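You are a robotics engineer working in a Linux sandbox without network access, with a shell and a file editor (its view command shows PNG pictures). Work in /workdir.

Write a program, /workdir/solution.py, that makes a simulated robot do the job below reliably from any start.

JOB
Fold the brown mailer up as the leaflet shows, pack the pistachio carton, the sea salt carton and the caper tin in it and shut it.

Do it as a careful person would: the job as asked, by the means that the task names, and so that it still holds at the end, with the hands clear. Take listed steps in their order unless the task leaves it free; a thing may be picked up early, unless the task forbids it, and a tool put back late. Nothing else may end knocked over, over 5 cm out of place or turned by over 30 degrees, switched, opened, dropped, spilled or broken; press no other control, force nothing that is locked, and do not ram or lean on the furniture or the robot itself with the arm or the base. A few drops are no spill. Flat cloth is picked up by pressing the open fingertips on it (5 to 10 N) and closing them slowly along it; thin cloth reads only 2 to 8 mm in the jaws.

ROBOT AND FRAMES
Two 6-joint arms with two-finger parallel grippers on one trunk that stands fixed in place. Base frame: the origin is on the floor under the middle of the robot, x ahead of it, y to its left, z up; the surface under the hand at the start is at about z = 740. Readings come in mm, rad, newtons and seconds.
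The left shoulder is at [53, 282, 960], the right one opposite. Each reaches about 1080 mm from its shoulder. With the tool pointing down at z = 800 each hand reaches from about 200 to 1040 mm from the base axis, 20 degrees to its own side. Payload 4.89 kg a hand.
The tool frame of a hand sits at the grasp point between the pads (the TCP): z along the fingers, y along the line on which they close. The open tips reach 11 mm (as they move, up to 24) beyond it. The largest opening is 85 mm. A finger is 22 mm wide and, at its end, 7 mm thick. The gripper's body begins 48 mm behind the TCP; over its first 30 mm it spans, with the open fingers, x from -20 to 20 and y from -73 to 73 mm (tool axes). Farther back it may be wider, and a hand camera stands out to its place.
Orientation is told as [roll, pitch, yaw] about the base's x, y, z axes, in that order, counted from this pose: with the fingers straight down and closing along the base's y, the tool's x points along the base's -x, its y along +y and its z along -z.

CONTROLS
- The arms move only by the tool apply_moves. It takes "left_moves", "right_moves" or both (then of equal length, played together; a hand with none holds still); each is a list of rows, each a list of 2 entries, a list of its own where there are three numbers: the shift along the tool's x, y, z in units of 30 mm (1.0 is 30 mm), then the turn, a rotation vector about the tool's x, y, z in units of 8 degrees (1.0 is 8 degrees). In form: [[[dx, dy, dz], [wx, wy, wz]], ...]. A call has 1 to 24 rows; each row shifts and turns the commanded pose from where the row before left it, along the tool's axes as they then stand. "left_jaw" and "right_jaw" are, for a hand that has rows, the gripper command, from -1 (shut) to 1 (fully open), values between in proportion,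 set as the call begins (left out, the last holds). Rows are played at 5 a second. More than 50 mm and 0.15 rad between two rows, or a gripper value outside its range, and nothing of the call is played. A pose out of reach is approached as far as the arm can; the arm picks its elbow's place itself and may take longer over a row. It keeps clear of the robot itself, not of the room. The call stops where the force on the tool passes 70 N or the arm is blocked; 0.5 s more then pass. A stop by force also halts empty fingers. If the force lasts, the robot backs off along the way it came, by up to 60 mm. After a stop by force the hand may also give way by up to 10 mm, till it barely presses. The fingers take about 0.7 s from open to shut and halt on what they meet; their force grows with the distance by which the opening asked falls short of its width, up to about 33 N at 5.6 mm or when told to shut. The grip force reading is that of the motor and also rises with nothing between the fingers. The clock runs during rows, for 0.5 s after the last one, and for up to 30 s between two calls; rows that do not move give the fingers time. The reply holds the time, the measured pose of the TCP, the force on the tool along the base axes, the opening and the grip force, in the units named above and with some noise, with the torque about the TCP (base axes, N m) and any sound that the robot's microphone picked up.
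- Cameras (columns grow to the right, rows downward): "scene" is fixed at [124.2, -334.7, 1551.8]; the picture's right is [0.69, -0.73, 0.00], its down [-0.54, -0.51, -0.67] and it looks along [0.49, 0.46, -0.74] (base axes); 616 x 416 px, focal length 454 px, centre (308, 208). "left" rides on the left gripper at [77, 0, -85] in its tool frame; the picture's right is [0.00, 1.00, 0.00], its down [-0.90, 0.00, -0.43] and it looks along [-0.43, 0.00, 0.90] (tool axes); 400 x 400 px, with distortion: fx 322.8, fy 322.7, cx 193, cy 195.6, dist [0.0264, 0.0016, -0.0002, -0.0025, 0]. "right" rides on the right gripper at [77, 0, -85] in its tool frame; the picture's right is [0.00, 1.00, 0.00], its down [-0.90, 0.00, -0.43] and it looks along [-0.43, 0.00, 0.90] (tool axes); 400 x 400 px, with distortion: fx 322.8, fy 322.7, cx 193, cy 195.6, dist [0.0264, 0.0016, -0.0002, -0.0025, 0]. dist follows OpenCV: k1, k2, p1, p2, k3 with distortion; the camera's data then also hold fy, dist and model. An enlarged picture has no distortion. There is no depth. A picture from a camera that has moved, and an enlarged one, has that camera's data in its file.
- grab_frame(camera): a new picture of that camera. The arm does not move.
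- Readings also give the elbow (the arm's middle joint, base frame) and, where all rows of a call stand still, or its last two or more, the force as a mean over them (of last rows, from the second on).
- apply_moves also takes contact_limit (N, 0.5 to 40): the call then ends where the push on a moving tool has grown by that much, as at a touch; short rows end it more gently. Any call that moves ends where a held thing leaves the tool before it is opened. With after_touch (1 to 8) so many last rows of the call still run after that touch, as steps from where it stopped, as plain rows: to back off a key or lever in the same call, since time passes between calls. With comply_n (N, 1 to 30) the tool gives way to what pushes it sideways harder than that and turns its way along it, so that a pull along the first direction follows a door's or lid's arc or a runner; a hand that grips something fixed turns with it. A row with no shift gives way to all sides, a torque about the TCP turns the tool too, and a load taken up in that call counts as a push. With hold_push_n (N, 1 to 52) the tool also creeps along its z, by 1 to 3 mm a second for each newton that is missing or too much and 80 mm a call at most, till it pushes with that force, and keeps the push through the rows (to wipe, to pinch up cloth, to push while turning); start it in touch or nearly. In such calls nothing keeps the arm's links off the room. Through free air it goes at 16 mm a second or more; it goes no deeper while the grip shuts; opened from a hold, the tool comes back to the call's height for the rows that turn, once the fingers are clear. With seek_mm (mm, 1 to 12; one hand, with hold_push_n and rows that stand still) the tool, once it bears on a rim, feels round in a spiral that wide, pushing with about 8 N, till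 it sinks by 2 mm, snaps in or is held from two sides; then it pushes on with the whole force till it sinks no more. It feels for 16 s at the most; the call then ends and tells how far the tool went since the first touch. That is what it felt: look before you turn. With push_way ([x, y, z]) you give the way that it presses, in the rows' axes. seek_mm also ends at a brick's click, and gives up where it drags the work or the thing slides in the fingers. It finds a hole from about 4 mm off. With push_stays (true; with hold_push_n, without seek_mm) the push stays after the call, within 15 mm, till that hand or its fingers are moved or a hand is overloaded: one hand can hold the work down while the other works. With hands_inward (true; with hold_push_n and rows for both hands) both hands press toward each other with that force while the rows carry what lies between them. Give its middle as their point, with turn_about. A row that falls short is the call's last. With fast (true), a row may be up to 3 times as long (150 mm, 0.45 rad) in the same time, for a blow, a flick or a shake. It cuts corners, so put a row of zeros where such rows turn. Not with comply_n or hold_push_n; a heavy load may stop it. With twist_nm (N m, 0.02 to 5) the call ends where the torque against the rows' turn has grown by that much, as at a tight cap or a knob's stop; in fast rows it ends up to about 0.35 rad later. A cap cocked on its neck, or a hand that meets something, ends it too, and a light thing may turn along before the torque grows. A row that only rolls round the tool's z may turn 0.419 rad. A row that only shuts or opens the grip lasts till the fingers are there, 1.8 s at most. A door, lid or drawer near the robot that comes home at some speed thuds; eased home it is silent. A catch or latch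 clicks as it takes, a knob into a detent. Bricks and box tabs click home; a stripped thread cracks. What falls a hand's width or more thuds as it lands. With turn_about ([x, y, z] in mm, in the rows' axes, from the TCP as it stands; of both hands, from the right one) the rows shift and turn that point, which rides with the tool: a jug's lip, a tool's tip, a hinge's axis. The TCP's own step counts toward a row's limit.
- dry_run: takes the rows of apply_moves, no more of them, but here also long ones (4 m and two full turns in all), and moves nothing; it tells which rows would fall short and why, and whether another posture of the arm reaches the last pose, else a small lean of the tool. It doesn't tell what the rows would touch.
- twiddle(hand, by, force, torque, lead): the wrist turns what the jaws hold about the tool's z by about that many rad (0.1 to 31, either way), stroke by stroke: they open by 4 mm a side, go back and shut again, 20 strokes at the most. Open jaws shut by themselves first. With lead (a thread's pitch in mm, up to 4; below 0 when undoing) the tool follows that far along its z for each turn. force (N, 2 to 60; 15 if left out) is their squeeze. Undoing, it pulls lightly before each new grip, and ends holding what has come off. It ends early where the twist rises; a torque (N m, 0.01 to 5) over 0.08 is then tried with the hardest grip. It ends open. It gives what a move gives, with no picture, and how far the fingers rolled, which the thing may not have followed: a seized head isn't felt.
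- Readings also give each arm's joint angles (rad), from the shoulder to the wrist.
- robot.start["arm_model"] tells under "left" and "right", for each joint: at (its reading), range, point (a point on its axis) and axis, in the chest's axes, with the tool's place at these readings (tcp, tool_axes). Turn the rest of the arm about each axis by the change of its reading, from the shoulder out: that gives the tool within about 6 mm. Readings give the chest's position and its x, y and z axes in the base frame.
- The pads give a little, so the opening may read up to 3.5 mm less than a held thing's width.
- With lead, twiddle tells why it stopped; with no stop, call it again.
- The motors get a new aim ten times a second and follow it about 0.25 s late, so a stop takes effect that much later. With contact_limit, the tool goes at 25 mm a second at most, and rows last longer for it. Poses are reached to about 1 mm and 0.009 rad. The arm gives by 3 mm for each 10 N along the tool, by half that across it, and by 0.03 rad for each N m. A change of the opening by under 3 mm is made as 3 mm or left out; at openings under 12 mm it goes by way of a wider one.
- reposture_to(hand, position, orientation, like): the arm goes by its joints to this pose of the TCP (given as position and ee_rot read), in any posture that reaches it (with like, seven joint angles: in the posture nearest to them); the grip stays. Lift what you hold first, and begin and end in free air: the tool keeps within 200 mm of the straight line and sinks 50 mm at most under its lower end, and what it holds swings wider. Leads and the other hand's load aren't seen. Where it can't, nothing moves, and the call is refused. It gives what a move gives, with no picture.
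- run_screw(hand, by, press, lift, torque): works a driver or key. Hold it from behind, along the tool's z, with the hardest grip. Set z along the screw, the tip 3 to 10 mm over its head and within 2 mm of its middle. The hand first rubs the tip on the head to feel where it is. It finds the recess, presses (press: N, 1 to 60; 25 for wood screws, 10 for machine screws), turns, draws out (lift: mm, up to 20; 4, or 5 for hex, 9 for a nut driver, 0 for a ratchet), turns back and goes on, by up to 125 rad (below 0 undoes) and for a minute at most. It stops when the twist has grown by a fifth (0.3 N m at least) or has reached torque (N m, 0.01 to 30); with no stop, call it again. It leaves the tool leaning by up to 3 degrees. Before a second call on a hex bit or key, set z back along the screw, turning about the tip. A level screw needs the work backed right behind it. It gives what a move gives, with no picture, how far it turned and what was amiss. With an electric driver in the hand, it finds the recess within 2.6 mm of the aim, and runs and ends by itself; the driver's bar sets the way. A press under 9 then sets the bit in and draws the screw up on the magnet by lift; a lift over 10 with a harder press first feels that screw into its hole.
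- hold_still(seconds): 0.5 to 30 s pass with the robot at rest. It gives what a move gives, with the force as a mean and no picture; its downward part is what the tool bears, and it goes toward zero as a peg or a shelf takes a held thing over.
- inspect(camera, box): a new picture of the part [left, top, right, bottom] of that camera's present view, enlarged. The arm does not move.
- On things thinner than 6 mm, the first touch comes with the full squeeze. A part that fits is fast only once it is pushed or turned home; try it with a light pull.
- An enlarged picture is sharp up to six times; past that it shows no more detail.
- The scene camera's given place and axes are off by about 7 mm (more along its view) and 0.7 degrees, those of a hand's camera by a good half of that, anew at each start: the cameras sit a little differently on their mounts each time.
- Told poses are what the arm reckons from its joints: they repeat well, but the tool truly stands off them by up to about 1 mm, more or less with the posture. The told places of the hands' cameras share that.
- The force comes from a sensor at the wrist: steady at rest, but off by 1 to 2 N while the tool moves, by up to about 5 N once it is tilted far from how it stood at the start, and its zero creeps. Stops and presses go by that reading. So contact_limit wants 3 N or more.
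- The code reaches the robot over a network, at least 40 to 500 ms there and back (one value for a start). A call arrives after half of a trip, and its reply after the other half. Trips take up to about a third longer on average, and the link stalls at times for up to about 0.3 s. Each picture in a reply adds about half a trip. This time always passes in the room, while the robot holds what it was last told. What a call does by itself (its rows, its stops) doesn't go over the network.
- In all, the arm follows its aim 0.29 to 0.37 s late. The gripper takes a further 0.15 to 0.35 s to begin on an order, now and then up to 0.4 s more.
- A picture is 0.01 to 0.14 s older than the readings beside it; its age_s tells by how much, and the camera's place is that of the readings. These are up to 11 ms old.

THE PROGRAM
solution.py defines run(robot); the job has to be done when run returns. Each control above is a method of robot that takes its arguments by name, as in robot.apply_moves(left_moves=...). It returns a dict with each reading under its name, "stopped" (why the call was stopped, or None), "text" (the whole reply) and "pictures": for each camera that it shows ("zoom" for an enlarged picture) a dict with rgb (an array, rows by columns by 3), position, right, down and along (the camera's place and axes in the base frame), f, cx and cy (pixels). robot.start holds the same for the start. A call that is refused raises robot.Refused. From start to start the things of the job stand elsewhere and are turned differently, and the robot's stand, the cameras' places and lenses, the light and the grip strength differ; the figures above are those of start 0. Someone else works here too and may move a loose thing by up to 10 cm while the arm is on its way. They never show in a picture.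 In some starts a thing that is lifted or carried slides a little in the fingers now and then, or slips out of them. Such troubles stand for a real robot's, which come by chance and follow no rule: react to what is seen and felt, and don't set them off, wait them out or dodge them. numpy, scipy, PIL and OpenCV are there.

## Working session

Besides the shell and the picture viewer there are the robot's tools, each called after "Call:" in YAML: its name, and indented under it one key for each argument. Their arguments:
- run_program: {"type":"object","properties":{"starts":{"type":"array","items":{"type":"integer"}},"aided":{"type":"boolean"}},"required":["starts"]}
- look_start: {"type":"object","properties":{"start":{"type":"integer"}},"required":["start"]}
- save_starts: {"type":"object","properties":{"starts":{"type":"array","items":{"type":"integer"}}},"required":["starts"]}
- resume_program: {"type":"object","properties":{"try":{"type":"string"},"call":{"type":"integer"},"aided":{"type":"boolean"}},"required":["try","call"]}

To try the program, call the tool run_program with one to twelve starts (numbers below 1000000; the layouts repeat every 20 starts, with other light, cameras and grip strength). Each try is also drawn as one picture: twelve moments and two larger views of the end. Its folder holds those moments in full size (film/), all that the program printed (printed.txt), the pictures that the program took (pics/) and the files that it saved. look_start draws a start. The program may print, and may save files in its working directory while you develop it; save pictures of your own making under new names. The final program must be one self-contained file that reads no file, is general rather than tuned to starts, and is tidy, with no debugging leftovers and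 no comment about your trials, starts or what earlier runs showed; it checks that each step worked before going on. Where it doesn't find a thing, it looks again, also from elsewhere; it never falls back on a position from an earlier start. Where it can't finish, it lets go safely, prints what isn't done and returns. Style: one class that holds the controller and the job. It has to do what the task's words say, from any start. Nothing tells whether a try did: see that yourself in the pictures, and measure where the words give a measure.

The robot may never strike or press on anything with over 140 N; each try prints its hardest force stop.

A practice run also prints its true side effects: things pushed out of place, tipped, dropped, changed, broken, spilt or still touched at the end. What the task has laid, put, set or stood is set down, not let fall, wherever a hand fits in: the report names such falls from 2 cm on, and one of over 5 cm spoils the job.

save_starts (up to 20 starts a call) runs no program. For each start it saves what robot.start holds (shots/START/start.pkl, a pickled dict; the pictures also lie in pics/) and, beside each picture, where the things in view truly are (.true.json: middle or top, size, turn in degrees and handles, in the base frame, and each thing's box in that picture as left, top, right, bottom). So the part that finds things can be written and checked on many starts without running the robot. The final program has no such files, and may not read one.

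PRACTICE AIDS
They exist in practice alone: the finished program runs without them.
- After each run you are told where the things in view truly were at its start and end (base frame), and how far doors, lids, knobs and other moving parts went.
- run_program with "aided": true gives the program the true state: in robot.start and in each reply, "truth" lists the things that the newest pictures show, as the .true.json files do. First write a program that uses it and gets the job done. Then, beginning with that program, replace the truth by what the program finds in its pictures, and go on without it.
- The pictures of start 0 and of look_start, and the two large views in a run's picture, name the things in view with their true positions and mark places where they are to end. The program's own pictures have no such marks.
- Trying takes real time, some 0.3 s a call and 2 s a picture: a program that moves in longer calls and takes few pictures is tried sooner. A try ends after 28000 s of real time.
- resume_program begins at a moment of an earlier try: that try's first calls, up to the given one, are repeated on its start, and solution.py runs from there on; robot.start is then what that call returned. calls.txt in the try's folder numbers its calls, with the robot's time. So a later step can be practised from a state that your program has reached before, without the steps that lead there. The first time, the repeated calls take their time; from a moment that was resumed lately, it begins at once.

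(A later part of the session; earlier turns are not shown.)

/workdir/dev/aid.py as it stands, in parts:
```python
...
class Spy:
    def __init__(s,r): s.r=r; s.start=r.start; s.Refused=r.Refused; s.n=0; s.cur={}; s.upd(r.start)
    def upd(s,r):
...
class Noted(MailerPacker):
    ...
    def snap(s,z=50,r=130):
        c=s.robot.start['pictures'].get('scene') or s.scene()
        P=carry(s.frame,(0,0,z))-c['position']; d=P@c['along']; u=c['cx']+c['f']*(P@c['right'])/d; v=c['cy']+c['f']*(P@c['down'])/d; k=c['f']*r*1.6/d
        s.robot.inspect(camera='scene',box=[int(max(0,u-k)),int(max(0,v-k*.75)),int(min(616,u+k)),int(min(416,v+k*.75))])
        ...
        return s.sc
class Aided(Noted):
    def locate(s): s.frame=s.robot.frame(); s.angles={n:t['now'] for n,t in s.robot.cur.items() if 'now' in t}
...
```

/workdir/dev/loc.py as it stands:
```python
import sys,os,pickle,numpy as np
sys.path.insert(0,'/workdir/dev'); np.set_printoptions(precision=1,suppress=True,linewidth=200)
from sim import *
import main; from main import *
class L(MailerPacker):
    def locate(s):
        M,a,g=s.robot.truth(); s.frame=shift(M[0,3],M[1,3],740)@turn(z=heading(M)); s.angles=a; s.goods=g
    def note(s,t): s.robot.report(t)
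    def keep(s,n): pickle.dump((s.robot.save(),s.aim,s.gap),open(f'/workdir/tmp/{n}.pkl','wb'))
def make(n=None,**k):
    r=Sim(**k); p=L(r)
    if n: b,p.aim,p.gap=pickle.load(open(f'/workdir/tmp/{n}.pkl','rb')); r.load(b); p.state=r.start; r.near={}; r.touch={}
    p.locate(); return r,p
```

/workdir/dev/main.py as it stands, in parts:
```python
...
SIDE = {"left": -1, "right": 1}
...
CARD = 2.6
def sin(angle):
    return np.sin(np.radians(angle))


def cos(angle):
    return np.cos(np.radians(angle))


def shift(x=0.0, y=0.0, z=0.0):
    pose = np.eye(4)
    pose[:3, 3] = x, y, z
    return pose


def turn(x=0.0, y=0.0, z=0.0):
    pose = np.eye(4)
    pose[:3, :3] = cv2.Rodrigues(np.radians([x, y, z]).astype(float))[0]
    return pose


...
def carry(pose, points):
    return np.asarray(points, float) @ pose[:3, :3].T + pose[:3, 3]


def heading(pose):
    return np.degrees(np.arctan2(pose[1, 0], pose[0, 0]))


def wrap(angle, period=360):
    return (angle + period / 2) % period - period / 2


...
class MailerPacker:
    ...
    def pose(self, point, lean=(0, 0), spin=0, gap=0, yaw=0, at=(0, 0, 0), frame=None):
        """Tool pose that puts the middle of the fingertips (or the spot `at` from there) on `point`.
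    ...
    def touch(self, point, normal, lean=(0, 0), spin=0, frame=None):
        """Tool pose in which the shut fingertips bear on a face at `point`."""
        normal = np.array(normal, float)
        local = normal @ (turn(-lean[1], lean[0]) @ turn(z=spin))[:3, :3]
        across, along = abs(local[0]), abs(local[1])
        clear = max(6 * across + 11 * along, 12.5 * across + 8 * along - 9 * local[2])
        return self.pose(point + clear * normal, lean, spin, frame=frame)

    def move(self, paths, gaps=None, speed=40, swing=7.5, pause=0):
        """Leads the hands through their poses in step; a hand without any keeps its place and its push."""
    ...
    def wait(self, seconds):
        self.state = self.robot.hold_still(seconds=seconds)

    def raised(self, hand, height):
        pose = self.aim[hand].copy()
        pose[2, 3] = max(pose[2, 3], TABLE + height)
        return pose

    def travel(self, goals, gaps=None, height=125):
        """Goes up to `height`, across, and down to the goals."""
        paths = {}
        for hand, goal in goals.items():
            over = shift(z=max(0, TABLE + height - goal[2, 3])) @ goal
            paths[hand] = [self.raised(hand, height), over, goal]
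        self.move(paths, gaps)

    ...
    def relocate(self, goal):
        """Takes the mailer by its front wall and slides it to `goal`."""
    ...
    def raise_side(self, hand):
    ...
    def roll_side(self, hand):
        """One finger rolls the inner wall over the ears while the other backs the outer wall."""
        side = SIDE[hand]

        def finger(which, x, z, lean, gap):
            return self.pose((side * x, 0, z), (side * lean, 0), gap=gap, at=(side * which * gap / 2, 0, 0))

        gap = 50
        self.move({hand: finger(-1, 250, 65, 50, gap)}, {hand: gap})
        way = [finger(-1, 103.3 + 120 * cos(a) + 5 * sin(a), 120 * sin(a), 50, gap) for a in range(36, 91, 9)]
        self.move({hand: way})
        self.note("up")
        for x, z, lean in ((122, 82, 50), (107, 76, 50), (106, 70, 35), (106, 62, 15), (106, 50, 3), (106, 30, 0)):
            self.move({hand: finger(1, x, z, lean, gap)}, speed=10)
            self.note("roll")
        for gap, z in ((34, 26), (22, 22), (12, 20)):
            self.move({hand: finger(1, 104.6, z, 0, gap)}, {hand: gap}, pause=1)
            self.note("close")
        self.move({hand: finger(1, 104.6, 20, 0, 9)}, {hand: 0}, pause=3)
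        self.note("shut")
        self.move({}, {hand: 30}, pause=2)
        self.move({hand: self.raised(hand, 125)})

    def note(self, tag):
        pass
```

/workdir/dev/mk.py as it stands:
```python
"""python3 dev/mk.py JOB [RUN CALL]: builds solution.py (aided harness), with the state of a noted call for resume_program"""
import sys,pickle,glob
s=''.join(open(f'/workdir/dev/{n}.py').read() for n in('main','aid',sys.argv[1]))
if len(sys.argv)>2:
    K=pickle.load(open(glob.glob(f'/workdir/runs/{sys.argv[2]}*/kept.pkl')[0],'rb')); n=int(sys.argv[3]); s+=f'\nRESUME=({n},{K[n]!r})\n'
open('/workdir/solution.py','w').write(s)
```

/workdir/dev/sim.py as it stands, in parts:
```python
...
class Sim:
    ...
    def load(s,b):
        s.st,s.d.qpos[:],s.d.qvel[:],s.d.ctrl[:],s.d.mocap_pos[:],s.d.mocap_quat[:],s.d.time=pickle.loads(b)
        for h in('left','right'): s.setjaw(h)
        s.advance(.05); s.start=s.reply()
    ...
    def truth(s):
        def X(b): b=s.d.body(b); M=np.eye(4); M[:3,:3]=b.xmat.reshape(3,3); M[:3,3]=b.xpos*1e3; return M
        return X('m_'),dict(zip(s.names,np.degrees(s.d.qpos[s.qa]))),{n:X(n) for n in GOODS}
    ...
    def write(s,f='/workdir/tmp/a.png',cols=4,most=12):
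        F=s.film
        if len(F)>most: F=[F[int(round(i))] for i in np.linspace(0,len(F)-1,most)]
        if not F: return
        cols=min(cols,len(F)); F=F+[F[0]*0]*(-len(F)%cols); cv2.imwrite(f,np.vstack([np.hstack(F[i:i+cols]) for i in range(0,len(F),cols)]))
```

View /workdir/tmp/a.png

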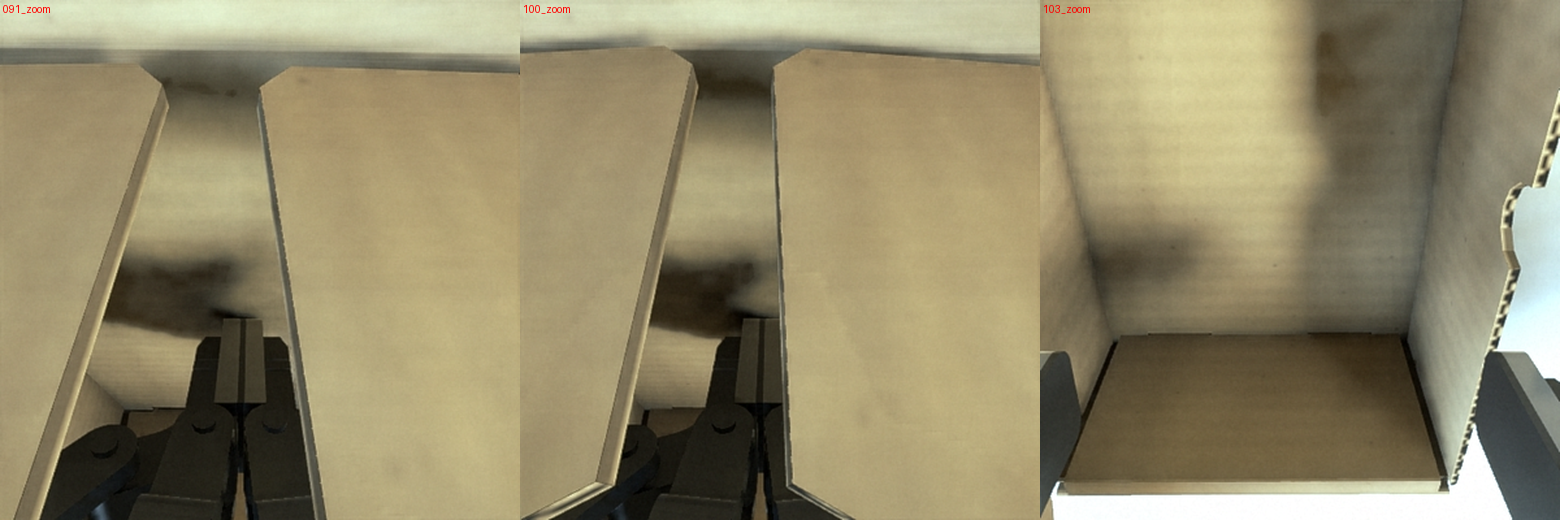

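```bash
cd /workdir
python3 - <<'E'
import json,glob,collections
S=collections.defaultdict(set)
for f in glob.glob('shots/*/pics/*.true.json'):
    d=json.load(open(f)); 
    for t in (d if isinstance(d,list) else d.get('things',[])):
        if 'size' in t and ('carton' in t['name'] or 'tin' in t['name'] or t['name'] in('brown mailer','red parts board') or 'leaf' in t['name']): S[t['name']].add(tuple(t['size']))
print(dict(S))
for i in range(20):
    T={}
    for f in glob.glob(f'shots/{i}/pics/*.true.json'):
        d=json.load(open(f))
        for t in (d if isinstance(d,list) else d.get('things',[])): T[t['name']]=t
    g=lambda k:[f"{t['centre'][0]:.0f},{t['centre'][1]:.0f},{t['yaw']:.0f}" for n,t in T.items() if (n==k or (k not in('brown mailer',) and k in n)) and 'centre' in t]
    print(i,*[' '.join(g(k)) or '-' for k in('brown mailer','leaflet','board','pistachio','sea salt','caper')],sep=' | ')
E
```

```text
{'brown mailer': {(206.0, 128.0, 3.0)}, 'pistachio carton': {(95.0, 50.0, 22.0)}, 'sea salt carton': {(75.0, 45.0, 20.0)}, 'caper tin': {(52.0, 52.0, 20.0)}, 'mailer leaflet': {(420.0, 193.0, 265.0)}, 'red parts board': {(140.0, 260.0, 8.0)}}
0 | 585,229,-99 | - | - | 642,-101,147 | 602,-170,150 | 559,-244,150
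1 | 469,190,-121 | - | 509,-224,-141 | 459,-162,-144 | 509,-224,-141 | 563,-291,-141
2 | 501,102,-97 | - | 571,-243,155 | 604,-171,152 | 571,-243,155 | 535,-321,155
3 | 445,192,-99 | 880,220,-95 | 409,-250,72 | 485,-274,69 | 409,-250,72 | 328,-224,72
4 | 471,173,128 | 883,284,-95 | 573,-208,-44 | 517,-265,-48 | 573,-208,-44 | 632,-147,-44
5 | 588,268,-84 | - | 564,-157,-51 | 502,-208,-54 | 564,-157,-51 | 630,-103,-51
6 | 515,249,-102 | - | 637,-152,-118 | 566,-114,-121 | 637,-152,-118 | 712,-192,-118
7 | 459,185,-94 | 878,-10,-100 | 550,-231,-117 | 478,-195,-120 | 550,-231,-117 | 626,-269,-117
8 | 512,212,-93 | - | 577,-252,31 | 619,-320,28 | 577,-252,31 | 533,-179,31
9 | 502,193,-28 | 920,203,-100 | 614,-129,-65 | 541,-163,-68 | 614,-129,-65 | 690,-92,-65
10 | 488,144,-55 | - | 554,-248,-8 | 543,-327,-11 | 554,-248,-8 | 566,-164,-8
11 | 406,187,-90 | 837,299,-77 | 392,-206,-139 | 340,-145,-143 | 392,-206,-139 | 447,-271,-139
12 | 460,101,-81 | - | 581,-251,-41 | 529,-312,-44 | 581,-251,-41 | 637,-187,-41
13 | 434,198,24 | 904,130,-102 | 524,-97,-117 | 452,-61,-120 | 524,-97,-117 | 600,-135,-117
14 | 494,209,-27 | 931,314,-96 | 505,-196,39 | 555,-258,36 | 505,-196,39 | 451,-130,39
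15 | 557,102,-73 | - | 685,-296,125 | 750,-250,122 | 685,-296,125 | 615,-345,125
16 | 429,128,-86 | - | 364,-305,-81 | 285,-318,-84 | 364,-305,-81 | 448,-292,-81
17 | 464,216,-101 | - | 483,-208,119 | 553,-169,116 | 483,-208,119 | 409,-249,119
18 | 423,251,-136 | 858,270,-98 | 388,-110,25 | 422,-182,22 | 388,-110,25 | 352,-33,25
19 | 383,235,-68 | - | 481,-224,-151 | 442,-154,-154 | 481,-224,-151 | 523,-298,-151
```

```bash
cd /workdir && python3 - <<'E'
s=open('dev/main.py').read()
a=s.index("        self.move({}, {hand: 30}, pause=2)\n        self.move({hand: self.raised(hand, 125)})")
s=s[:a]+'''        self.move({}, {hand: 30}, pause=2)
        self.move({hand: self.pose((side * 99, -5, 90), gap=30)})
        self.move({hand: self.pose((side * 99, -5, 84))}, {hand: 0}, pause=2)
        self.move({hand: self.pose((side * 99, -5, 62))}, speed=3, pause=2)
        self.note("pressed")
        self.move({hand: self.raised(hand, 125)})

    def pack(self, place, size, across, spot, lean):
        """Carries a good that lies at `place` into the mailer; the jaws close along its x, over `across`."""
        def grip(frame, z, gap):
            return self.pose((0, 0, z + 11 * sin(lean)), (0, -lean), gap=gap, frame=frame)

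        wide = min(across + 24, 85)
        self.travel({"right": grip(place, 45, across)}, {"right": wide})
        self.move({"right": grip(place, 3.5, across)}, speed=15)
        self.move({}, {"right": across - 4}, pause=3)
        self.note("gripped")
        goal = self.frame @ shift(*spot, CARD)
        self.move({"right": grip(place, 30, across)}, speed=15)
        self.travel({"right": grip(goal @ shift(230, -60), 100, across)})
        self.move({"right": [grip(goal @ shift(0, -40), 100, across), grip(goal, 85, across), grip(goal, 15, across)]},
                  speed=25)
        self.move({"right": grip(goal, 3, across)}, speed=5)
        self.move({}, {"right": across + 8}, pause=2)
        self.note("set")
        self.move({"right": grip(goal, 45, across)}, speed=15)

    def shove(self):
        self.move({"right": self.pose((12, 0, 40), (0, -8))}, {"right": 0}, pause=2)
        self.move({"right": [self.pose((x, 2, z), (0, -8)) for x, z in ((20, 12), (-20, 12), (-10, 12), (-10, 60))]},
                  speed=12)

    def hold_front(self, hand):
        def grip(z):
            return self.pose((SIDE[hand] * 0.36 * (z - 45), -65.5, z), (SIDE[hand] * 20, 0), SIDE[hand] * 90)
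        self.travel({hand: grip(95)}, {hand: 36})
        self.move({hand: grip(45)}, speed=20)
        self.move({}, {hand: 0}, pause=2)

    def let_go(self, hand):
        self.move({}, {hand: 36}, pause=2)
        self.move({hand: self.aim[hand] @ shift(z=-55)})

    def fold_tuck(self):
        def grip(angle, x):
            frame = self.frame @ shift(0, 68, 193.7) @ turn(x=angle - 2)
            return self.pose((x, 0, 36), (90, 0), 90, frame=frame)

        self.move({"right": [grip(0, 200), grip(0, 66)]}, {"right": 50})
        self.move({}, {"right": 0}, pause=3)
        self.note("pinched")
        self.move({"right": [grip(a, 66) for a in range(0, 127, 7)]})
        self.note("rolled")
        self.move({"right": [grip(a, 66) for a in range(119, 65, -7)]})
        self.move({}, {"right": 30}, pause=2)
        self.move({"right": grip(68, 180)})

    def fold_wing(self, hand):
        side = SIDE[hand]

        def push(angle, radius=45):
            point = (side * (91.8 + radius * cos(angle) + 9 * sin(angle)),
                     68 - radius * sin(angle) + 32 + np.interp(angle, (0, 135), (10, -2)), 120)
            return self.pose(point, (side * 50, 0), side * 90, 64)

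        self.move({hand: [push(10, 110), push(-20, 100), push(-30)]}, {hand: 64})
        self.move({hand: [push(a) for a in range(-15, 136, 15)]}, speed=8)
        self.note("swept")
        self.move({}, {hand: 12}, pause=5)
        self.note("squeezed")
        self.move({}, {hand: 64}, pause=2)
        self.move({hand: [push(a) for a in (120, 100, 80, 60)] + [push(40, 110)]}, speed=15)

    def shut(self):
        lid = lambda angle: self.frame @ shift(0, 66.4, 69.3) @ turn(x=angle)

        def on_lid(angle, radius, lean, gap):
            point = carry(np.linalg.solve(self.frame, lid(angle)), (0, CARD / 2 + 2, radius))
            return self.pose(point, (0, lean), -90, gap, at=(0, -gap / 2 - 3, 0))

        def on_tuck(angle, fold, radius, off=0):
            tuck = np.linalg.solve(self.frame, lid(angle)) @ shift(z=124.5) @ turn(x=fold)
            point = carry(tuck, (0, CARD / 2 + off + 11 * abs(sin(angle + fold - 140)), radius))
            return self.pose(point, (0, -50), gap=85)

        stop = lambda y, z: self.pose((0, y, z), (0, -50), gap=85, at=(0, 11, 0))
        self.move({"right": [stop(-130, 120), stop(-85, 58), stop(-68, 58)],
                   "left": [self.pose((-200, 130, 140), (0, 48), -90), self.pose((0, 110, 120), (0, 48), -90)]},
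                  {"right": 85, "left": 0})
        self.move({"left": [on_lid(a, 55, 48 - a / 4, 0) for a in range(-8, 53, 6)]}, speed=6)
        self.note("half")
        self.move({"right": [stop(-125, 90), stop(-125, 150), on_tuck(52, 60, 48, 12)]})
        self.move({"right": [on_tuck(52, t, np.interp(t, (70, 112), (48, 42))) for t in range(64, 113, 8)]}, speed=6)
        self.note("tucked")
        angles = range(52, 69, 4)
        self.move({"left": [on_lid(a, 55, 35, 0) for a in angles],
                   "right": [on_tuck(a, 111, np.interp(a, (56, 68), (42, 31))) for a in angles]}, speed=6)
        self.note("in")
        self.move({"right": stop(-110, 110)}, speed=12)
        self.note("free")
        self.move({"left": [on_lid(a, 55, 35, 0) for a in range(70, 95, 3)]}, speed=3)
        self.note("down")
        self.move({"left": self.raised("left", 180)}, speed=15)
        self.note("off")

    def note(self, tag):
        pass
'''
open('dev/main.py','w').write(s)
E
cat > dev/j3.py <<'E'
def job(p):
    p.locate(); p.raise_side('right'); p.note('raised'); p.locate(); p.roll_side('right'); p.note('rolled'); p.locate()
    p.travel({'left':p.pose((-300,0,200),spin=-90)})
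    for n,size,across,turned,spot,lean in(('pistachio carton',22,50,90,(-27,4),8),('sea salt carton',20,75,0,(18,31),17),('caper tin',20,52,None,(18,-22),5)):
        x,y,yaw=p.good(n); yaw=-90 if turned is None else wrap(yaw+turned+90,180)-90
        p.pack(shift(x,y,748)@turn(z=yaw),size,across,spot,lean)
        if size==22: p.shove()
        p.note('packed'); p.locate(); print(carry(np.linalg.inv(p.frame),(*p.good(n)[:2],740))[:2],p.good(n)[2])
E
cat > dev/j4.py <<'E'
def job(p):
    p.locate(); p.travel({'right':p.pose((250,-40,200),(45,0),90)})
    p.hold_front('left'); p.note('held'); p.fold_tuck(); p.note('tuck'); p.fold_wing('right'); p.note('wing')
    p.let_go('left'); p.move({'left':p.pose((-220,-20,140),(-50,0),-90)}); p.locate()
    p.move({'right':p.pose((160,-70,120),(30,0),90)}); p.hold_front('right'); p.fold_wing('left'); p.note('wing'); p.let_go('right'); p.note('open'); p.locate()
    p.shut(); p.snap()
E
cat >> dev/loc.py <<'E'
L.good=lambda s,n:(*s.robot.truth()[2][n][:2,3],heading(s.robot.truth()[2][n]))
L.snap=lambda *a,**k:0
E
cat > dev/lj.py <<'E'
"""python3 dev/lj.py JOB [FROM] [film n] [view]"""
import sys; sys.path.insert(0,'/workdir/dev')
from loc import *
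A=sys.argv[1:]+[None]*4
exec(open(f'/workdir/dev/{A[0]}.py').read())
r,p=make(A[1],mp=(512,212,-92.5),leaf=(837,299,-77) if A[1] else (940,290,-90),board=(577,-252,31))
if A[2]: r.filming=int(A[2])
if A[3]: r.view=eval(A[3])
try: job(p); p.keep(A[0])
finally: r.write()
E
sed -i 's/^class Aided(Noted):/class Aided(Noted):\n    def good(s,n): t=s.robot.all[n]; return (*t["centre"][:2],t["yaw"])/; s/s.n=0; s.cur={};/s.n=0; s.cur={}; s.all={};/; s/^        for ln in r\[.text.\]/        s.all.update(s.cur)\n&/' dev/aid.py
python3 dev/lj.py job | tail -2; python3 dev/lj.py j3 job | grep -v -E '^(roll |close|swapped|pried)'; python3 dev/lj.py j4 j3
```

```text
pressed t=233 #67   Fmax [25, 48] lcard=4[block/lid@64] r.link>front_wall:0
rolled t=234 #68   Fmax [0, 48] lcard=8[block/tuck_flap@68] r.link>front_wall:0
pushed t=243 #71 M=[560.2 316.  741.3   0.   -0.  -94.5] fw=88(150) bw=90(149) lbe=89(162) lfe=89(163) low=90(91) lwt=90(105) liw=90(92) rbe=88(163) rfe=88(163) Fmax [48, 9]  l.link>lid:0 l.link>front_wall:0
up t=253 #74  bw=89(149) rbe=90(163) rfe=90(163) row=91(91) rwt=0(9) riw=0(8) Fmax [48, 2]  l.link>front_wall:0
raised t=256 #75  bw=90(149) rbe=88(163) rfe=88(163) row=44(91) Fmax [48, 3]  l.link>front_wall:0 r.link>R_lid_wing:0
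up t=262 #77  row=87(91) rwt=4(9) riw=3(8) Fmax [48, 1]  l.link>front_wall:0
   click right
shut t=278 #87  rwt=91(106) riw=90(91) Fmax [48, 11] rcard=5[block/right_lid_wing@87] l.link>front_wall:0
pressed t=285 #91   Fmax [48, 25] rcard=5[block/lid@88] l.link>front_wall:0
rolled t=286 #92   Fmax [48, 0] rcard=10[block/tuck_flap@92] l.link>front_wall:0
gripped t=298 #96  fw=91(150) Fmax [1, 1] rcard=9[block/tuck_flap@94] l.link>lid:1
set t=310 #101   Fmax [0, 1]  
packed t=317 #104   Fmax [0, 0]  
[-53.1   3.3] -4.552835082427766
gripped t=325 #107   Fmax [0, 2]  
set t=337 #112   Fmax [0, 25] rcard=4[block/lid@112] 
packed t=338 #113   Fmax [0, 0] rcard=4[block/lid@113] 
[18.2 30.8] 85.50528294318728
gripped t=346 #116   Fmax [0, 2] rcard=2[block/tuck_flap@114] 
set t=358 #121   Fmax [0, 0]  
packed t=359 #122   Fmax [0, 0]  
[ 17.9 -21.8] 26.52149460965423
held t=370 #126 M=[558.4 316.6 741.3  -0.   -0.  -94.5] fw=90(150) bw=91(149) lbe=89(162) lfe=89(163) low=90(91) lwt=90(105) liw=90(92) rbe=89(163) rfe=89(163) row=90(91) rwt=90(106) riw=90(91) Fmax [0, 0]  
pinched t=375 #128  bw=88(149) Fmax [2, 3]  
rolled t=380 #129 M=[560.1 316.3 742.   -0.6   0.  -93.9] bw=85(149) lid=16(17) tf=113(113) rlw=-42(42) Fmax [8, 31] lcard=10[cyl/tuck_flap@129] rtable=11[w2/table@129] r.inl>R_lid_wing:8 r.link>R_lid_wing:11
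tuck t=385 #132 M=[558.3 316.1 741.4  -0.1  -0.  -94.5] bw=91(149) lid=3(17) tf=59(113) rlw=-17(42) Fmax [9, 25] lcard=10[cyl/tuck_flap@130] r.link>R_lid_wing:7 r.inl>R_lid_wing:2
swept t=395 #134 M=[558.8 317.5 741.5  -0.1  -0.  -93.9] bw=85(149) lid=1(17) rlw=130(130) Fmax [14, 7] lcard=-2[w3/tuck_flap@134] l.cyl>tuck_flap:0
squeezed t=397 #135  lid=3(17) rlw=166(166) Fmax [5, 3]  
wing t=402 #137 M=[558.3 316.5 741.4  -0.1   0.  -94.5] bw=91(149) rlw=91(166) Fmax [6, 2]  
swept t=422 #146 M=[557.4 314.8 741.3  -0.    0.  -95.1] bw=85(149) llw=128(128) Fmax [47, 7] lleafl=-0[linkb/leaflet@145] rcard=-1[w3/tuck_flap@146] l.link>leaflet:43 r.cyl>tuck_flap:0
squeezed t=424 #147  llw=165(165) Fmax [2, 4]  
wing t=429 #149 M=[557.2 315.9 741.3  -0.   -0.  -94.5] bw=91(149) llw=90(165) Fmax [2, 5]  
open t=432 #151   Fmax [0, 0]  
half t=442 #153 M=[553.  316.1 741.3  -0.    0.  -94.6] lid=40(40) Fmax [94, 1] LR=-89[up/w3@152] lleafl=-39[w3/leaflet@152] l.link>leaflet:88
tucked t=448 #155  tf=118(118) Fmax [5, 4] LR=-13[up/w2@154] 
in t=450 #156  lid=57(57) Fmax [11, 5]  
free t=452 #157  lid=60(60) tf=63(118) Fmax [9, 4] LR=20[up/w3@157] 
down t=455 #158  lid=87(87) tf=54(118) Fmax [19, 0] LR=18[up/w3@158] 
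off t=458 #159 M=[546.8 317.  741.3  -0.   -0.  -94.6] lid=47(87) tf=63(118) Fmax [4, 0] LR=20[up/w3@159] 
```

```bash
cd /workdir && python3 - <<'E'
s=open('dev/main.py').read()
a=s.index("    def fold_tuck(self):")
s=s[:a]+'''    def fold_wing(self, hand):
        """Sweeps a wing in with one finger, then squeezes it against the lid with both."""
        side = SIDE[hand]

        def push(angle, gap, radius=45):
            point = (side * (91.8 + radius * cos(angle) + 9 * sin(angle)),
                     68 - radius * sin(angle) + gap / 2 + np.interp(angle, (0, 135), (10, -2)), 120)
            return self.pose(point, (side * 50, 0), side * 90, gap)

        self.move({hand: [push(30, 0, 120), push(-10, 0, 100), push(-25, 0)]}, {hand: 0})
        self.move({hand: [push(a, 0) for a in range(-15, 61, 15)]}, speed=8)
        self.move({hand: push(40, 0)})
        self.move({hand: push(30, 64)}, {hand: 64}, speed=10)
        self.move({hand: [push(a, 64) for a in range(45, 136, 15)]}, speed=8)
        self.note("swept")
        self.move({}, {hand: 12}, pause=5)
        self.note("squeezed")
        self.move({}, {hand: 64}, pause=2)
        self.move({hand: [push(a, 64) for a in (120, 100, 80, 60)] + [push(40, 64, 110)]}, speed=15)

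    @staticmethod
    def lid(angle):
        """Frame on the lid's hinge, with z along the lid and y toward its outside."""
        return shift(0, 66.4, 69.3) @ turn(x=angle)

    def tuck(self, angle, fold):
        return self.lid(angle) @ shift(z=124.5) @ turn(x=fold)

    def fold_tuck(self):
        def grip(fold, out=0):
            frame = self.frame @ self.tuck(0, fold)
            return self.pose((25, 0, 34), (35, 0), 90, frame=frame) @ shift(z=-out)

        self.move({"right": [self.pose((190, 60, 260), (40, 0), 90), grip(0, 70), grip(0)]}, {"right": 60})
        self.move({}, {"right": 0}, pause=3)
        self.note("pinched")
        self.move({"right": [grip(a) for a in range(0, 81, 5)]})
        self.note("rolled")
        self.move({"right": [grip(a) for a in range(75, 34, -5)]})
        self.move({}, {"right": 62}, pause=2)
        self.move({"right": grip(35, 60)})

    def shut(self):
        def straddle(angle, fold, radius, lean):
            point = carry(self.tuck(angle, fold), (0, CARD / 2, radius))
            corner = np.interp(angle + fold - lean, (70, 110), (7, 0))
            return self.pose(point, (12, -lean), 90, 62, at=(11, -31 - corner, 0))

        stop = self.touch((0, 69, 40), (0, 1, 0), (-55, 14), -180)
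        self.move({"left": [self.pose((-200, 100, 150), (-55, 14), -180), self.pose((-10, 105, 45), (-55, 14), -180), stop],
                   "right": straddle(-2, 15, 75, 0)}, {"left": 0, "right": 62})
        marks = [(0, 25, 50, 0), (4, 55, 50, 0), (9, 85, 50, 0), (30, 102, 50, 0), (45, 110, 48, 5), (58, 112, 42, 11),
                 (69, 108, 32, 7)]
        for a, b in zip(marks, marks[1:]):
            self.move({"right": [straddle(*m) for m in np.linspace(a, b, 5)]}, speed=6)
            self.note(f"close {b}")

        def press(angle, radius):
            return self.pose(carry(self.lid(angle), (0, CARD / 2, radius)), (12, 0), 90, 62, at=(11, 34, 0))

        self.move({"right": [press(72, 80), press(78, 110)]}, speed=6)
        self.note("on lid")
        for a in (84, 88, 90, 92, 94):
            self.move({"right": press(a, 110)}, speed=3, pause=1)
            self.note("down")
        self.move({"right": self.raised("right", 200), "left": self.pose((-200, 110, 150), (-55, 14), -180)}, speed=15)
        self.note("off")

    def note(self, tag):
        pass
'''
open('dev/main.py','w').write(s)
E
cat > dev/j4.py <<'E'
def job(p):
    p.locate(); p.travel({'right':p.pose((250,-40,150),(45,0),90)})
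    p.hold_front('left'); p.note('held'); p.fold_wing('right'); p.note('wing')
    p.let_go('left'); p.move({'left':p.pose((-220,-20,140),(-50,0),-90)}); p.locate()
    p.move({'right':p.pose((160,-70,120),(30,0),90)}); p.hold_front('right'); p.fold_wing('left'); p.note('wing'); p.let_go('right'); p.note('open'); p.locate()
    p.fold_tuck(); p.note('tuck'); p.locate(); p.shut(); p.snap(); p.wait(10); p.note('end')
E
python3 dev/lj.py j4 j3
```

```text
held t=370 #126 M=[558.4 316.6 741.3  -0.   -0.  -94.5] fw=90(150) bw=91(149) lbe=89(162) lfe=89(163) low=90(91) lwt=90(105) liw=90(92) rbe=89(163) rfe=89(163) row=90(91) rwt=90(106) riw=90(91) Fmax [0, 0]  
swept t=382 #131 M=[558.7 318.2 741.3  -0.   -0.  -93.9] bw=85(149) rlw=127(128) Fmax [6, 4]  
squeezed t=384 #132 M=[558.7 317.4 741.3  -0.   -0.  -94.3] rlw=166(166) Fmax [12, 3]  r.inl>lid:1
wing t=390 #134  bw=91(149) rlw=91(166) Fmax [3, 2]  
swept t=414 #146 M=[557.2 315.5 741.3   0.    0.  -95. ] bw=85(149) llw=128(128) Fmax [4, 10]  l.link>L_lid_wing:1
squeezed t=416 #147  llw=166(166) Fmax [4, 5]  l.inl>lid:1
wing t=422 #149 M=[557.  316.5 741.3  -0.   -0.  -94.5] bw=91(149) llw=91(166) Fmax [2, 1]  
open t=424 #151   Fmax [0, 0]  
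pinched t=430 #153  bw=89(149) Fmax [0, 1]  
rolled t=434 #154 M=[597.3 312.9 747.6   5.7  -0.  -92.7] bw=91(149) lid=15(15) tf=57(58) Fmax [0, 12]  r.knuck>tuck_flap:19
tuck t=440 #157 M=[586.2 315.8 741.3   0.   -0.  -93.5] lid=2(15) tf=26(58) Fmax [0, 11]  
close (4, 55, 50, 0) t=448 #159  lid=8(15) tf=33(58) Fmax [248, 1] lleafl=-10[w3/leaflet@158] llim=-57[j6@158] rIK=-35[@158] rlim=8[j3@159] l.stalk>leaflet:243 l.cyl>leaflet:98
close (9, 85, 50, 0) t=451 #160  lid=24(24) Fmax [228, 3] lleafl=-0[cyl/leaflet@160] llim=-45[j6@160] rIK=-10[@160] rlim=-1[j3@160] l.cyl>leaflet:33 l.stalk>leaflet:211
close (30, 102, 50, 0) t=455 #161  lid=52(52) tf=27(58) Fmax [225, 3] lleafl=-0[cyl/leaflet@161] llim=-45[j6@161] l.cyl>leaflet:33 l.stalk>leaflet:211
close (45, 110, 48, 5) t=458 #162  lid=67(67) Fmax [223, 4] lleafl=-0[cyl/leaflet@162] llim=-45[j6@162] l.cyl>leaflet:33 l.stalk>leaflet:210
close (58, 112, 42, 11) t=460 #163  lid=77(77) Fmax [221, 2] lleafl=-0[cyl/leaflet@163] llim=-45[j6@163] l.cyl>leaflet:33 l.stalk>leaflet:209
close (69, 108, 32, 7) t=462 #164  lid=83(83) Fmax [220, 2] lleafl=-0[cyl/leaflet@164] llim=-45[j6@164] l.cyl>leaflet:33 l.stalk>leaflet:209
on lid t=465 #165 M=[584.9 315.8 741.3   0.   -0.  -93.7] lid=76(83) Fmax [218, 2] lleafl=-0[cyl/leaflet@165] llim=-45[j6@165] l.cyl>leaflet:33 l.stalk>leaflet:208
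down t=467 #166  lid=82(83) Fmax [217, 2] lleafl=-0[cyl/leaflet@166] llim=-45[j6@166] l.cyl>leaflet:33 l.stalk>leaflet:208
down t=468 #167  lid=86(86) Fmax [216, 2] lleafl=-0[cyl/leaflet@167] llim=-45[j6@167] l.cyl>leaflet:33 l.stalk>leaflet:207
down t=470 #168  tf=24(58) Fmax [215, 6] lleafl=-0[cyl/leaflet@168] llim=-45[j6@168] l.cyl>leaflet:33 l.stalk>leaflet:207
down t=472 #169  tf=22(58) Fmax [214, 15] lleafl=-0[cyl/leaflet@169] llim=-45[j6@169] l.cyl>leaflet:33 l.stalk>leaflet:207
down t=473 #170  lid=88(88) tf=18(58) Fmax [213, 24] lleafl=-0[cyl/leaflet@170] llim=-45[j6@170] l.cyl>leaflet:33 l.stalk>leaflet:206
off t=478 #171  lid=49(88) tf=27(58) Fmax [172, 7] lleafl=-0[cam/leaflet@171] llim=-56[j6@171] l.cyl>leaflet:10 l.stalk>leaflet:169 l.cam>leaflet:22
end t=488 #172   Fmax [0, 0]  
```

```bash
cd /workdir && python3 - <<'E'
s=open('dev/main.py').read()
s=s.replace('''        stop = self.touch((0, 69, 40), (0, 1, 0), (-55, 14), -180)
        self.move({"left": [self.pose((-200, 100, 150), (-55, 14), -180), self.pose((-10, 105, 45), (-55, 14), -180), stop],
                   "right": straddle(-2, 15, 75, 0)}, {"left": 0, "right": 62})
''','''        self.move({"right": straddle(-2, 15, 75, 0)}, {"right": 62})
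''')
s=s.replace('''    def fold_tuck(self):
''','''    def back_up(self):
        """Sets the left fingers behind the back wall."""
        way = [self.touch(point, (0, 1, 0), (-55, 14)) for point in ((-220, 95, 110), (-25, 95, 45), (-25, 68, 45))]
        self.move({"left": way[:2]}, {"left": 0})
        self.move({"left": way[2]}, speed=8)

    def fold_tuck(self):
''')
s=s.replace("self.pose((25, 0, 34), (35, 0), 90, frame=frame)","self.pose((-25, 0, 38), (25, 0), 90, frame=frame)").replace("self.tuck(0, fold)","self.tuck(-2, fold)")
s=s.replace("(0, CARD / 2, radius))\n            corner","(-25, CARD / 2, radius))\n            corner").replace("self.pose((-200, 110, 150), (-55, 14), -180)","self.pose((-200, 110, 150), (-55, 14))")
open('dev/main.py','w').write(s)
s=open('dev/j3.py').read()
s=s.replace("    for n,size","    p.relocate(shift(520,200,740)@turn(z=-90)); p.locate()\n    for n,size")
open('dev/j3.py','w').write(s)
E
python3 dev/lj.py j3 job | tail -12; python3 dev/lj.py j4 j3
```

```text
gripped t=310 #102 M=[520.2 199.6 741.3  -0.   -0.  -90. ] fw=91(150) Fmax [1, 13] rcard=9[block/tuck_flap@94] l.link>lid:1
set t=322 #107   Fmax [0, 1]  
packed t=329 #110   Fmax [0, 0]  
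[-53.    3.8] -0.02932525383451366
gripped t=336 #113   Fmax [0, 2] rcard=4[block/tuck_flap@111] r.link>R_lid_wing:0
set t=348 #118   Fmax [0, 24] rcard=4[block/lid@118] r.knuck>R_inner_wall:1
packed t=350 #119   Fmax [0, 0] rcard=5[block/lid@119] 
[19.3 30.2] 89.85987963989
gripped t=357 #122   Fmax [0, 1] rcard=3[block/tuck_flap@120] 
set t=368 #127   Fmax [0, 0]  
packed t=370 #128   Fmax [0, 0]  
[ 18.3 -21.7] 31.06485128886107
held t=381 #132 M=[518.  199.6 741.3  -0.   -0.  -90. ] fw=90(150) bw=91(149) lbe=89(162) lfe=89(163) low=90(91) lwt=90(105) liw=90(92) rbe=89(163) rfe=89(163) row=90(91) rwt=90(106) riw=90(91) Fmax [0, 0]  
swept t=394 #137 M=[518.3 201.2 741.3  -0.   -0.  -89.4] bw=85(149) rlw=127(127) Fmax [8, 5]  r.link>R_lid_wing:1
squeezed t=396 #138  rlw=166(166) Fmax [10, 2]  
wing t=401 #140 M=[518.  200.1 741.3  -0.   -0.  -89.9] bw=91(149) rlw=90(166) Fmax [10, 2]  
swept t=426 #152 M=[517.6 198.4 741.3  -0.    0.  -90.5] bw=85(149) llw=128(128) Fmax [4, 12]  l.link>L_lid_wing:0
squeezed t=428 #153  llw=166(166) Fmax [3, 5]  l.inl>lid:1
wing t=433 #155 M=[517.4 199.4 741.3  -0.   -0.  -90. ] bw=91(149) llw=91(166) Fmax [2, 9]  
open t=436 #157   Fmax [0, 0]  
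pinched t=441 #159  bw=88(149) Fmax [0, 2]  r.link>R_lid_wing:0
rolled t=446 #160 M=[561.6 202.5 750.1   7.9  -0.  -89. ] bw=91(149) lid=15(15) tf=53(53) Fmax [0, 18]  r.knuck>tuck_flap:19
tuck t=452 #163 M=[557.7 203.3 741.3   0.   -0.  -89.6] lid=2(15) tf=24(53) Fmax [0, 19]  
close (4, 55, 50, 0) t=457 #165  lid=9(15) tf=31(53) Fmax [0, 1]  
close (9, 85, 50, 0) t=460 #166  lid=25(25) Fmax [0, 3]  
close (30, 102, 50, 0) t=464 #167  lid=52(52) tf=24(53) Fmax [0, 3]  
close (45, 110, 48, 5) t=466 #168  lid=67(67) Fmax [0, 4]  
close (58, 112, 42, 11) t=468 #169  lid=77(77) Fmax [0, 2]  
close (69, 108, 32, 7) t=470 #170  lid=83(83) Fmax [0, 2]  
on lid t=474 #171 M=[556.7 203.1 741.3   0.   -0.  -89.8] lid=77(83) Fmax [0, 2]  
down t=476 #172  lid=82(83) Fmax [0, 2]  
down t=478 #173  lid=86(86) Fmax [0, 2]  
down t=479 #174  tf=22(53) Fmax [0, 6]  
down t=481 #175  tf=20(53) Fmax [0, 15]  
down t=482 #176  tf=17(53) Fmax [0, 23]  
off t=486 #177  lid=49(88) tf=24(53) Fmax [0, 4]  
end t=496 #178   Fmax [0, 0]  
```

```bash
cd /workdir && cat > dev/j5.py <<'E'
def job(p):
    p.locate(); p.back_up(); p.fold_tuck(); p.note('tuck'); p.locate(); p.shut(); p.snap(); p.wait(10); p.note('end')
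E
sed -i '/p.fold_tuck/d' dev/j4.py; python3 dev/lj.py j4 j3 >/dev/null; python3 dev/lj.py j5 j4 9 "((0,0,150),0,5,480)"
```

```text
pinched t=448 #161 M=[516.1 199.9 741.3   0.    0.  -90.1] fw=91(150) bw=88(149) lbe=89(162) lfe=89(163) llw=91(166) low=90(91) lwt=90(105) liw=90(92) rbe=89(163) rfe=89(163) rlw=90(166) row=90(91) rwt=90(106) riw=90(91) Fmax [0, 5]  r.link>R_lid_wing:1
rolled t=452 #162 M=[523.3 201.9 743.1   1.6   0.  -89.1] bw=91(149) lid=3(11) tf=72(72) Fmax [4, 16]  l.inl>back_wall:2 r.knuck>tuck_flap:9
tuck t=458 #165 M=[521.8 204.6 741.3  -0.   -0.  -89.3] lid=0(11) tf=35(72) Fmax [2, 17]  
close (4, 55, 50, 0) t=464 #167  lid=5(11) tf=43(72) Fmax [0, 1]  
close (9, 85, 50, 0) t=467 #168  lid=13(13) tf=76(76) Fmax [0, 5]  
close (30, 102, 50, 0) t=470 #169  lid=35(35) tf=100(100) Fmax [0, 5]  
close (45, 110, 48, 5) t=473 #170  lid=49(49) tf=110(110) Fmax [2, 5]  
close (58, 112, 42, 11) t=475 #171  lid=59(59) tf=112(112) Fmax [2, 5]  
close (69, 108, 32, 7) t=477 #172  lid=68(68) tf=108(112) Fmax [4, 9]  
on lid t=480 #173 M=[477.5 182.4 741.3   0.   -0.  -86.2] fw=85(150) tf=100(112) Fmax [0, 7]  
down t=482 #174  lid=77(77) tf=97(112) Fmax [0, 4]  
down t=484 #175  lid=85(85) tf=93(112) Fmax [0, 4]  
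down t=486 #176  lid=88(88) tf=91(112) Fmax [0, 3]  
down t=487 #177  fw=88(150) lid=90(90) tf=89(112) Fmax [0, 6]  
down t=489 #178   Fmax [0, 16]  
off t=493 #179  fw=90(150) Fmax [0, 0]  
end t=504 #180   Fmax [0, 0]  
```

View /workdir/tmp/a.png

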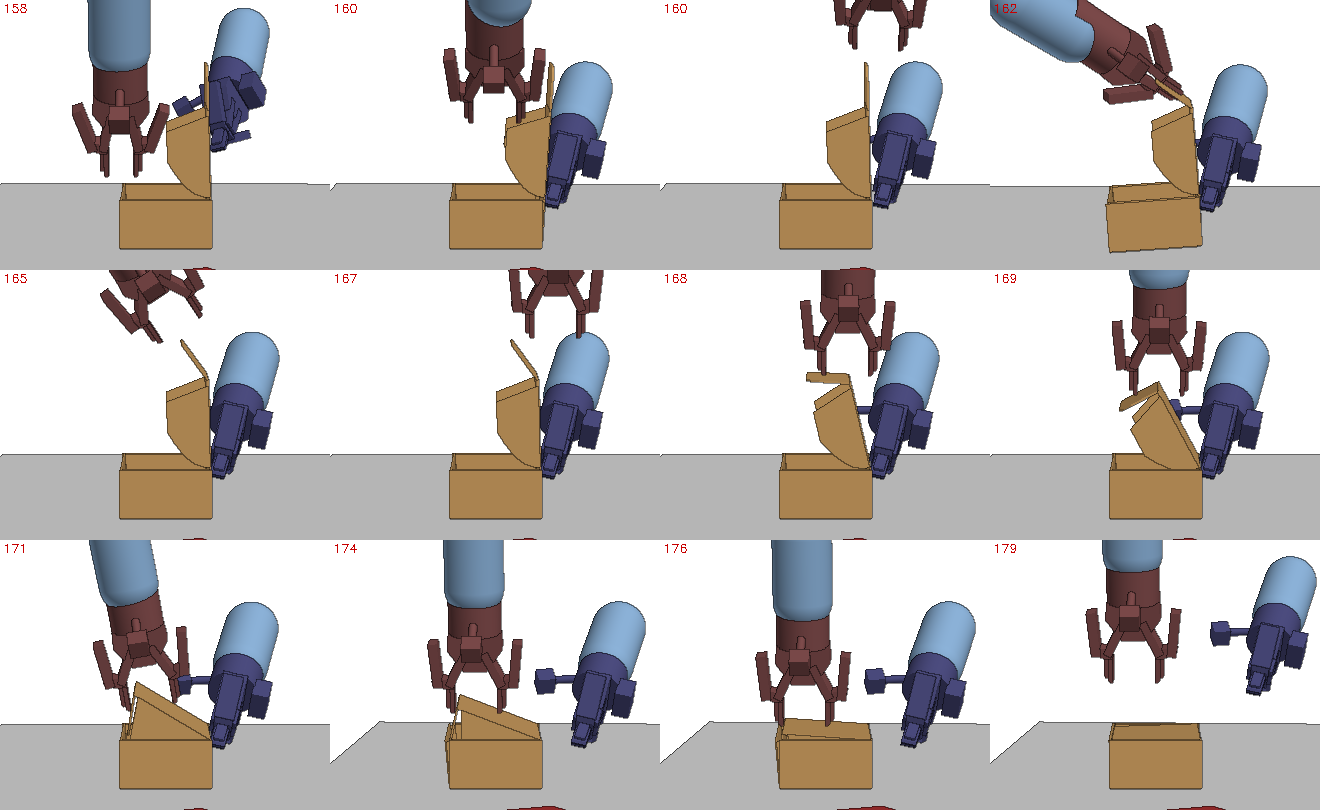

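```bash
cd /workdir && python3 - <<'E'
s=open('dev/main.py').read()
a=s.index("        def press(angle, radius):"); b=s.index('        self.move({"right": self.raised("right", 200), "left"')
s=s[:a]+'''        def press(angle, gap):
            return self.pose(carry(self.lid(angle), (-25, CARD / 2, 60)), (12, 0), 90, gap, at=(11, gap / 2 + 1, 0))

        self.move({"right": press(72, 85)}, {"right": 85}, speed=4, pause=1)
        self.note("on lid")
        for a in (80, 87, 91, 95, 99):
            self.move({"right": press(a, 85)}, speed=3, pause=1)
            self.note("down")
'''+s[b:]
open('dev/main.py','w').write(s)
body=lambda n:''.join(open(f'dev/{n}.py').readlines()[1:])
open('dev/j6.py','w').write('''def job(p):
    p.move({'left':p.pose((-99,-5,84))},{'left':0},pause=2); p.move({'left':p.pose((-99,-5,62))},speed=3,pause=2); p.note('pressed'); p.move({'left':p.raised('left',125)})
'''+body('j3').replace("x,y,yaw=p.good(n);","p.robot.grab_frame(camera='right'); x,y,yaw={22:(619,-320,28),75:(577,-252,31),52:(533,-179,31)}[size if size==22 else across];")+"    p.snap()\n"+body('j4')+"    p.snap(100,160)\n"+body('j5'))
E
python3 dev/lj.py j5 j4 | tail -9; python3 dev/mk.py j6 021 66
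```

```text
close (69, 108, 32, 7) t=477 #172  lid=68(68) tf=108(112) Fmax [4, 9]  
on lid t=479 #173  tf=69(112) Fmax [2, 3]  
down t=481 #174  lid=77(77) tf=59(112) Fmax [0, 3]  
down t=482 #175  lid=84(84) Fmax [0, 3]  
down t=484 #176  lid=86(86) tf=56(112) Fmax [0, 8]  
down t=486 #177  tf=50(112) Fmax [0, 16]  
down t=487 #178  tf=45(112) Fmax [0, 25]  
off t=491 #179 M=[520.6 205.1 741.3   0.   -0.  -89.1] lid=48(87) tf=60(112) Fmax [0, 7]  
end t=502 #180   Fmax [0, 0]  
```

Call:
resume_program:
  try: "021_start8"
  call: 66
  aided: true

```text
start 8: the program ran to its end; ended at 369 s after 56 calls; force stops 0; side effects: none; picture: runs/023_start8/film.png
truly, at the start (base frame, mm): brown mailer middle [512.0, 212.0, 741.0], turned -93.0 degrees; pistachio carton middle [619.0, -320.0, 759.0], turned 28.0 degrees; brown mailer inside top [516.0, 212.0, 743.0], turned -93.0 degrees; sea salt carton middle [577.0, -252.0, 758.0], turned 31.0 degrees; caper tin middle [533.0, -179.0, 758.0], turned 31.0 degrees; red parts board middle [577.0, -252.0, 744.0], turned 31.0 degrees; brown mailer back wall middle [610.0, 208.0, 741.0], turned to -0.0 degrees (shut 90.0, open 0.0); brown mailer front wall middle [414.0, 217.0, 741.0], turned to 0.0 degrees (shut 90.0, open 0.0); brown mailer left outer wall middle [518.0, 350.0, 741.0], turned to 0.0 degrees (shut 90.0, open 0.0); brown mailer right outer wall middle [506.0, 75.0, 741.0], turned to 0.0 degrees (shut 90.0, open 0.0); brown mailer left back ear middle [614.0, 337.0, 741.0], turned to 0.0 degrees (shut 90.0, open 0.0); brown mailer left front ear middle [421.0, 345.0, 741.0], turned to -0.0 degrees (shut 90.0, open 0.0); brown mailer right back ear middle [603.0, 79.0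, 741.0], turned to 0.0 degrees (shut 90.0, open 0.0); brown mailer right front ear middle [410.0, 88.0, 741.0], turned to -0.0 degrees (shut 90.0, open 0.0); brown mailer left wall top middle [520.0, 387.0, 741.0], turned to 0.0 degrees (shut 90.0, open 0.0); brown mailer right wall top middle [504.0, 38.0, 741.0], turned to 0.0 degrees (shut 90.0, open 0.0)
truly, at the end (base frame, mm): brown mailer middle [520.0, 211.0, 741.0], turned -90.0 degrees; pistachio carton middle [523.0, 257.0, 754.0], turned 1.0 degrees; brown mailer inside top [524.0, 211.0, 743.0], turned -90.0 degrees; sea salt carton middle [551.0, 189.0, 753.0], turned 90.0 degrees; caper tin middle [533.0, -179.0, 758.0], turned 31.0 degrees; brown mailer back wall middle [585.0, 211.0, 776.0], turned to 89.4 degrees (shut 90.0, open 0.0); brown mailer lid middle [586.0, 211.0, 872.0], turned to 0.1 degrees (shut 90.0, open 0.0); brown mailer right inner wall middle [520.0, 114.0, 776.0], turned to 87.5 degrees (shut 90.0, open 0.0); brown mailer front wall middle [456.0, 211.0, 775.0], turned to 90.0 degrees (shut 90.0, open 0.0); brown mailer left inner wall middle [521.0, 307.0, 776.0], turned to 91.4 degrees (shut 90.0, open 0.0); brown mailer left wall top middle [521.0, 311.0, 810.0], turned to 88.0 degrees (shut 90.0, open 0.0); brown mailer left outer wall middle [521.0, 314.0, 776.0], turned to 89.6 degrees (shut 90.0, open 0.0); brown mailer left front ear middle [485.0, 311.0, 774.0], turned to 89.6 degrees (shut 90.0, open 0.0); brown mailer left lid wing middle [586.0, 328.0, 873.0], turned to 0.0 degrees (shut 90.0, open 0.0); brown mailer tuck flap middle [586.0, 211.0, 965.0], turned to 1.0 degrees (shut 90.0, open 0.0); red parts board middle [577.0, -252.0, 744.0], turned 31.0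 degrees
truly, parts that move: brown mailer back wall turns from 90 (shut) to 0 (open) degrees: -0 at the start, -0 to 89.4 on the way, 89.4 at the end; brown mailer front wall turns from 90 (shut) to 0 (open) degrees: 0 at the start, 0 to 90 on the way, 90 at the end; brown mailer left outer wall turns from 90 (shut) to 0 (open) degrees: 0 at the start, 0 to 89.8 on the way, 89.6 at the end; brown mailer right outer wall turns from 90 (shut) to 0 (open) degrees: 0 at the start, 0 to 90.4 on the way, 89.6 at the end; brown mailer left back ear turns from 90 (shut) to 0 (open) degrees: 0 at the start, 0 to 89.6 on the way, 89.6 at the end; brown mailer left front ear turns from 90 (shut) to 0 (open) degrees: -0 at the start, -0 to 89.6 on the way, 89.6 at the end; brown mailer right back ear turns from 90 (shut) to 0 (open) degrees: 0 at the start, 0 to 90.3 on the way, 89.6 at the end; brown mailer right front ear turns from 90 (shut) to 0 (open) degrees: -0 at the start, -0 to 90.3 on the way, 89.6 at the end
```

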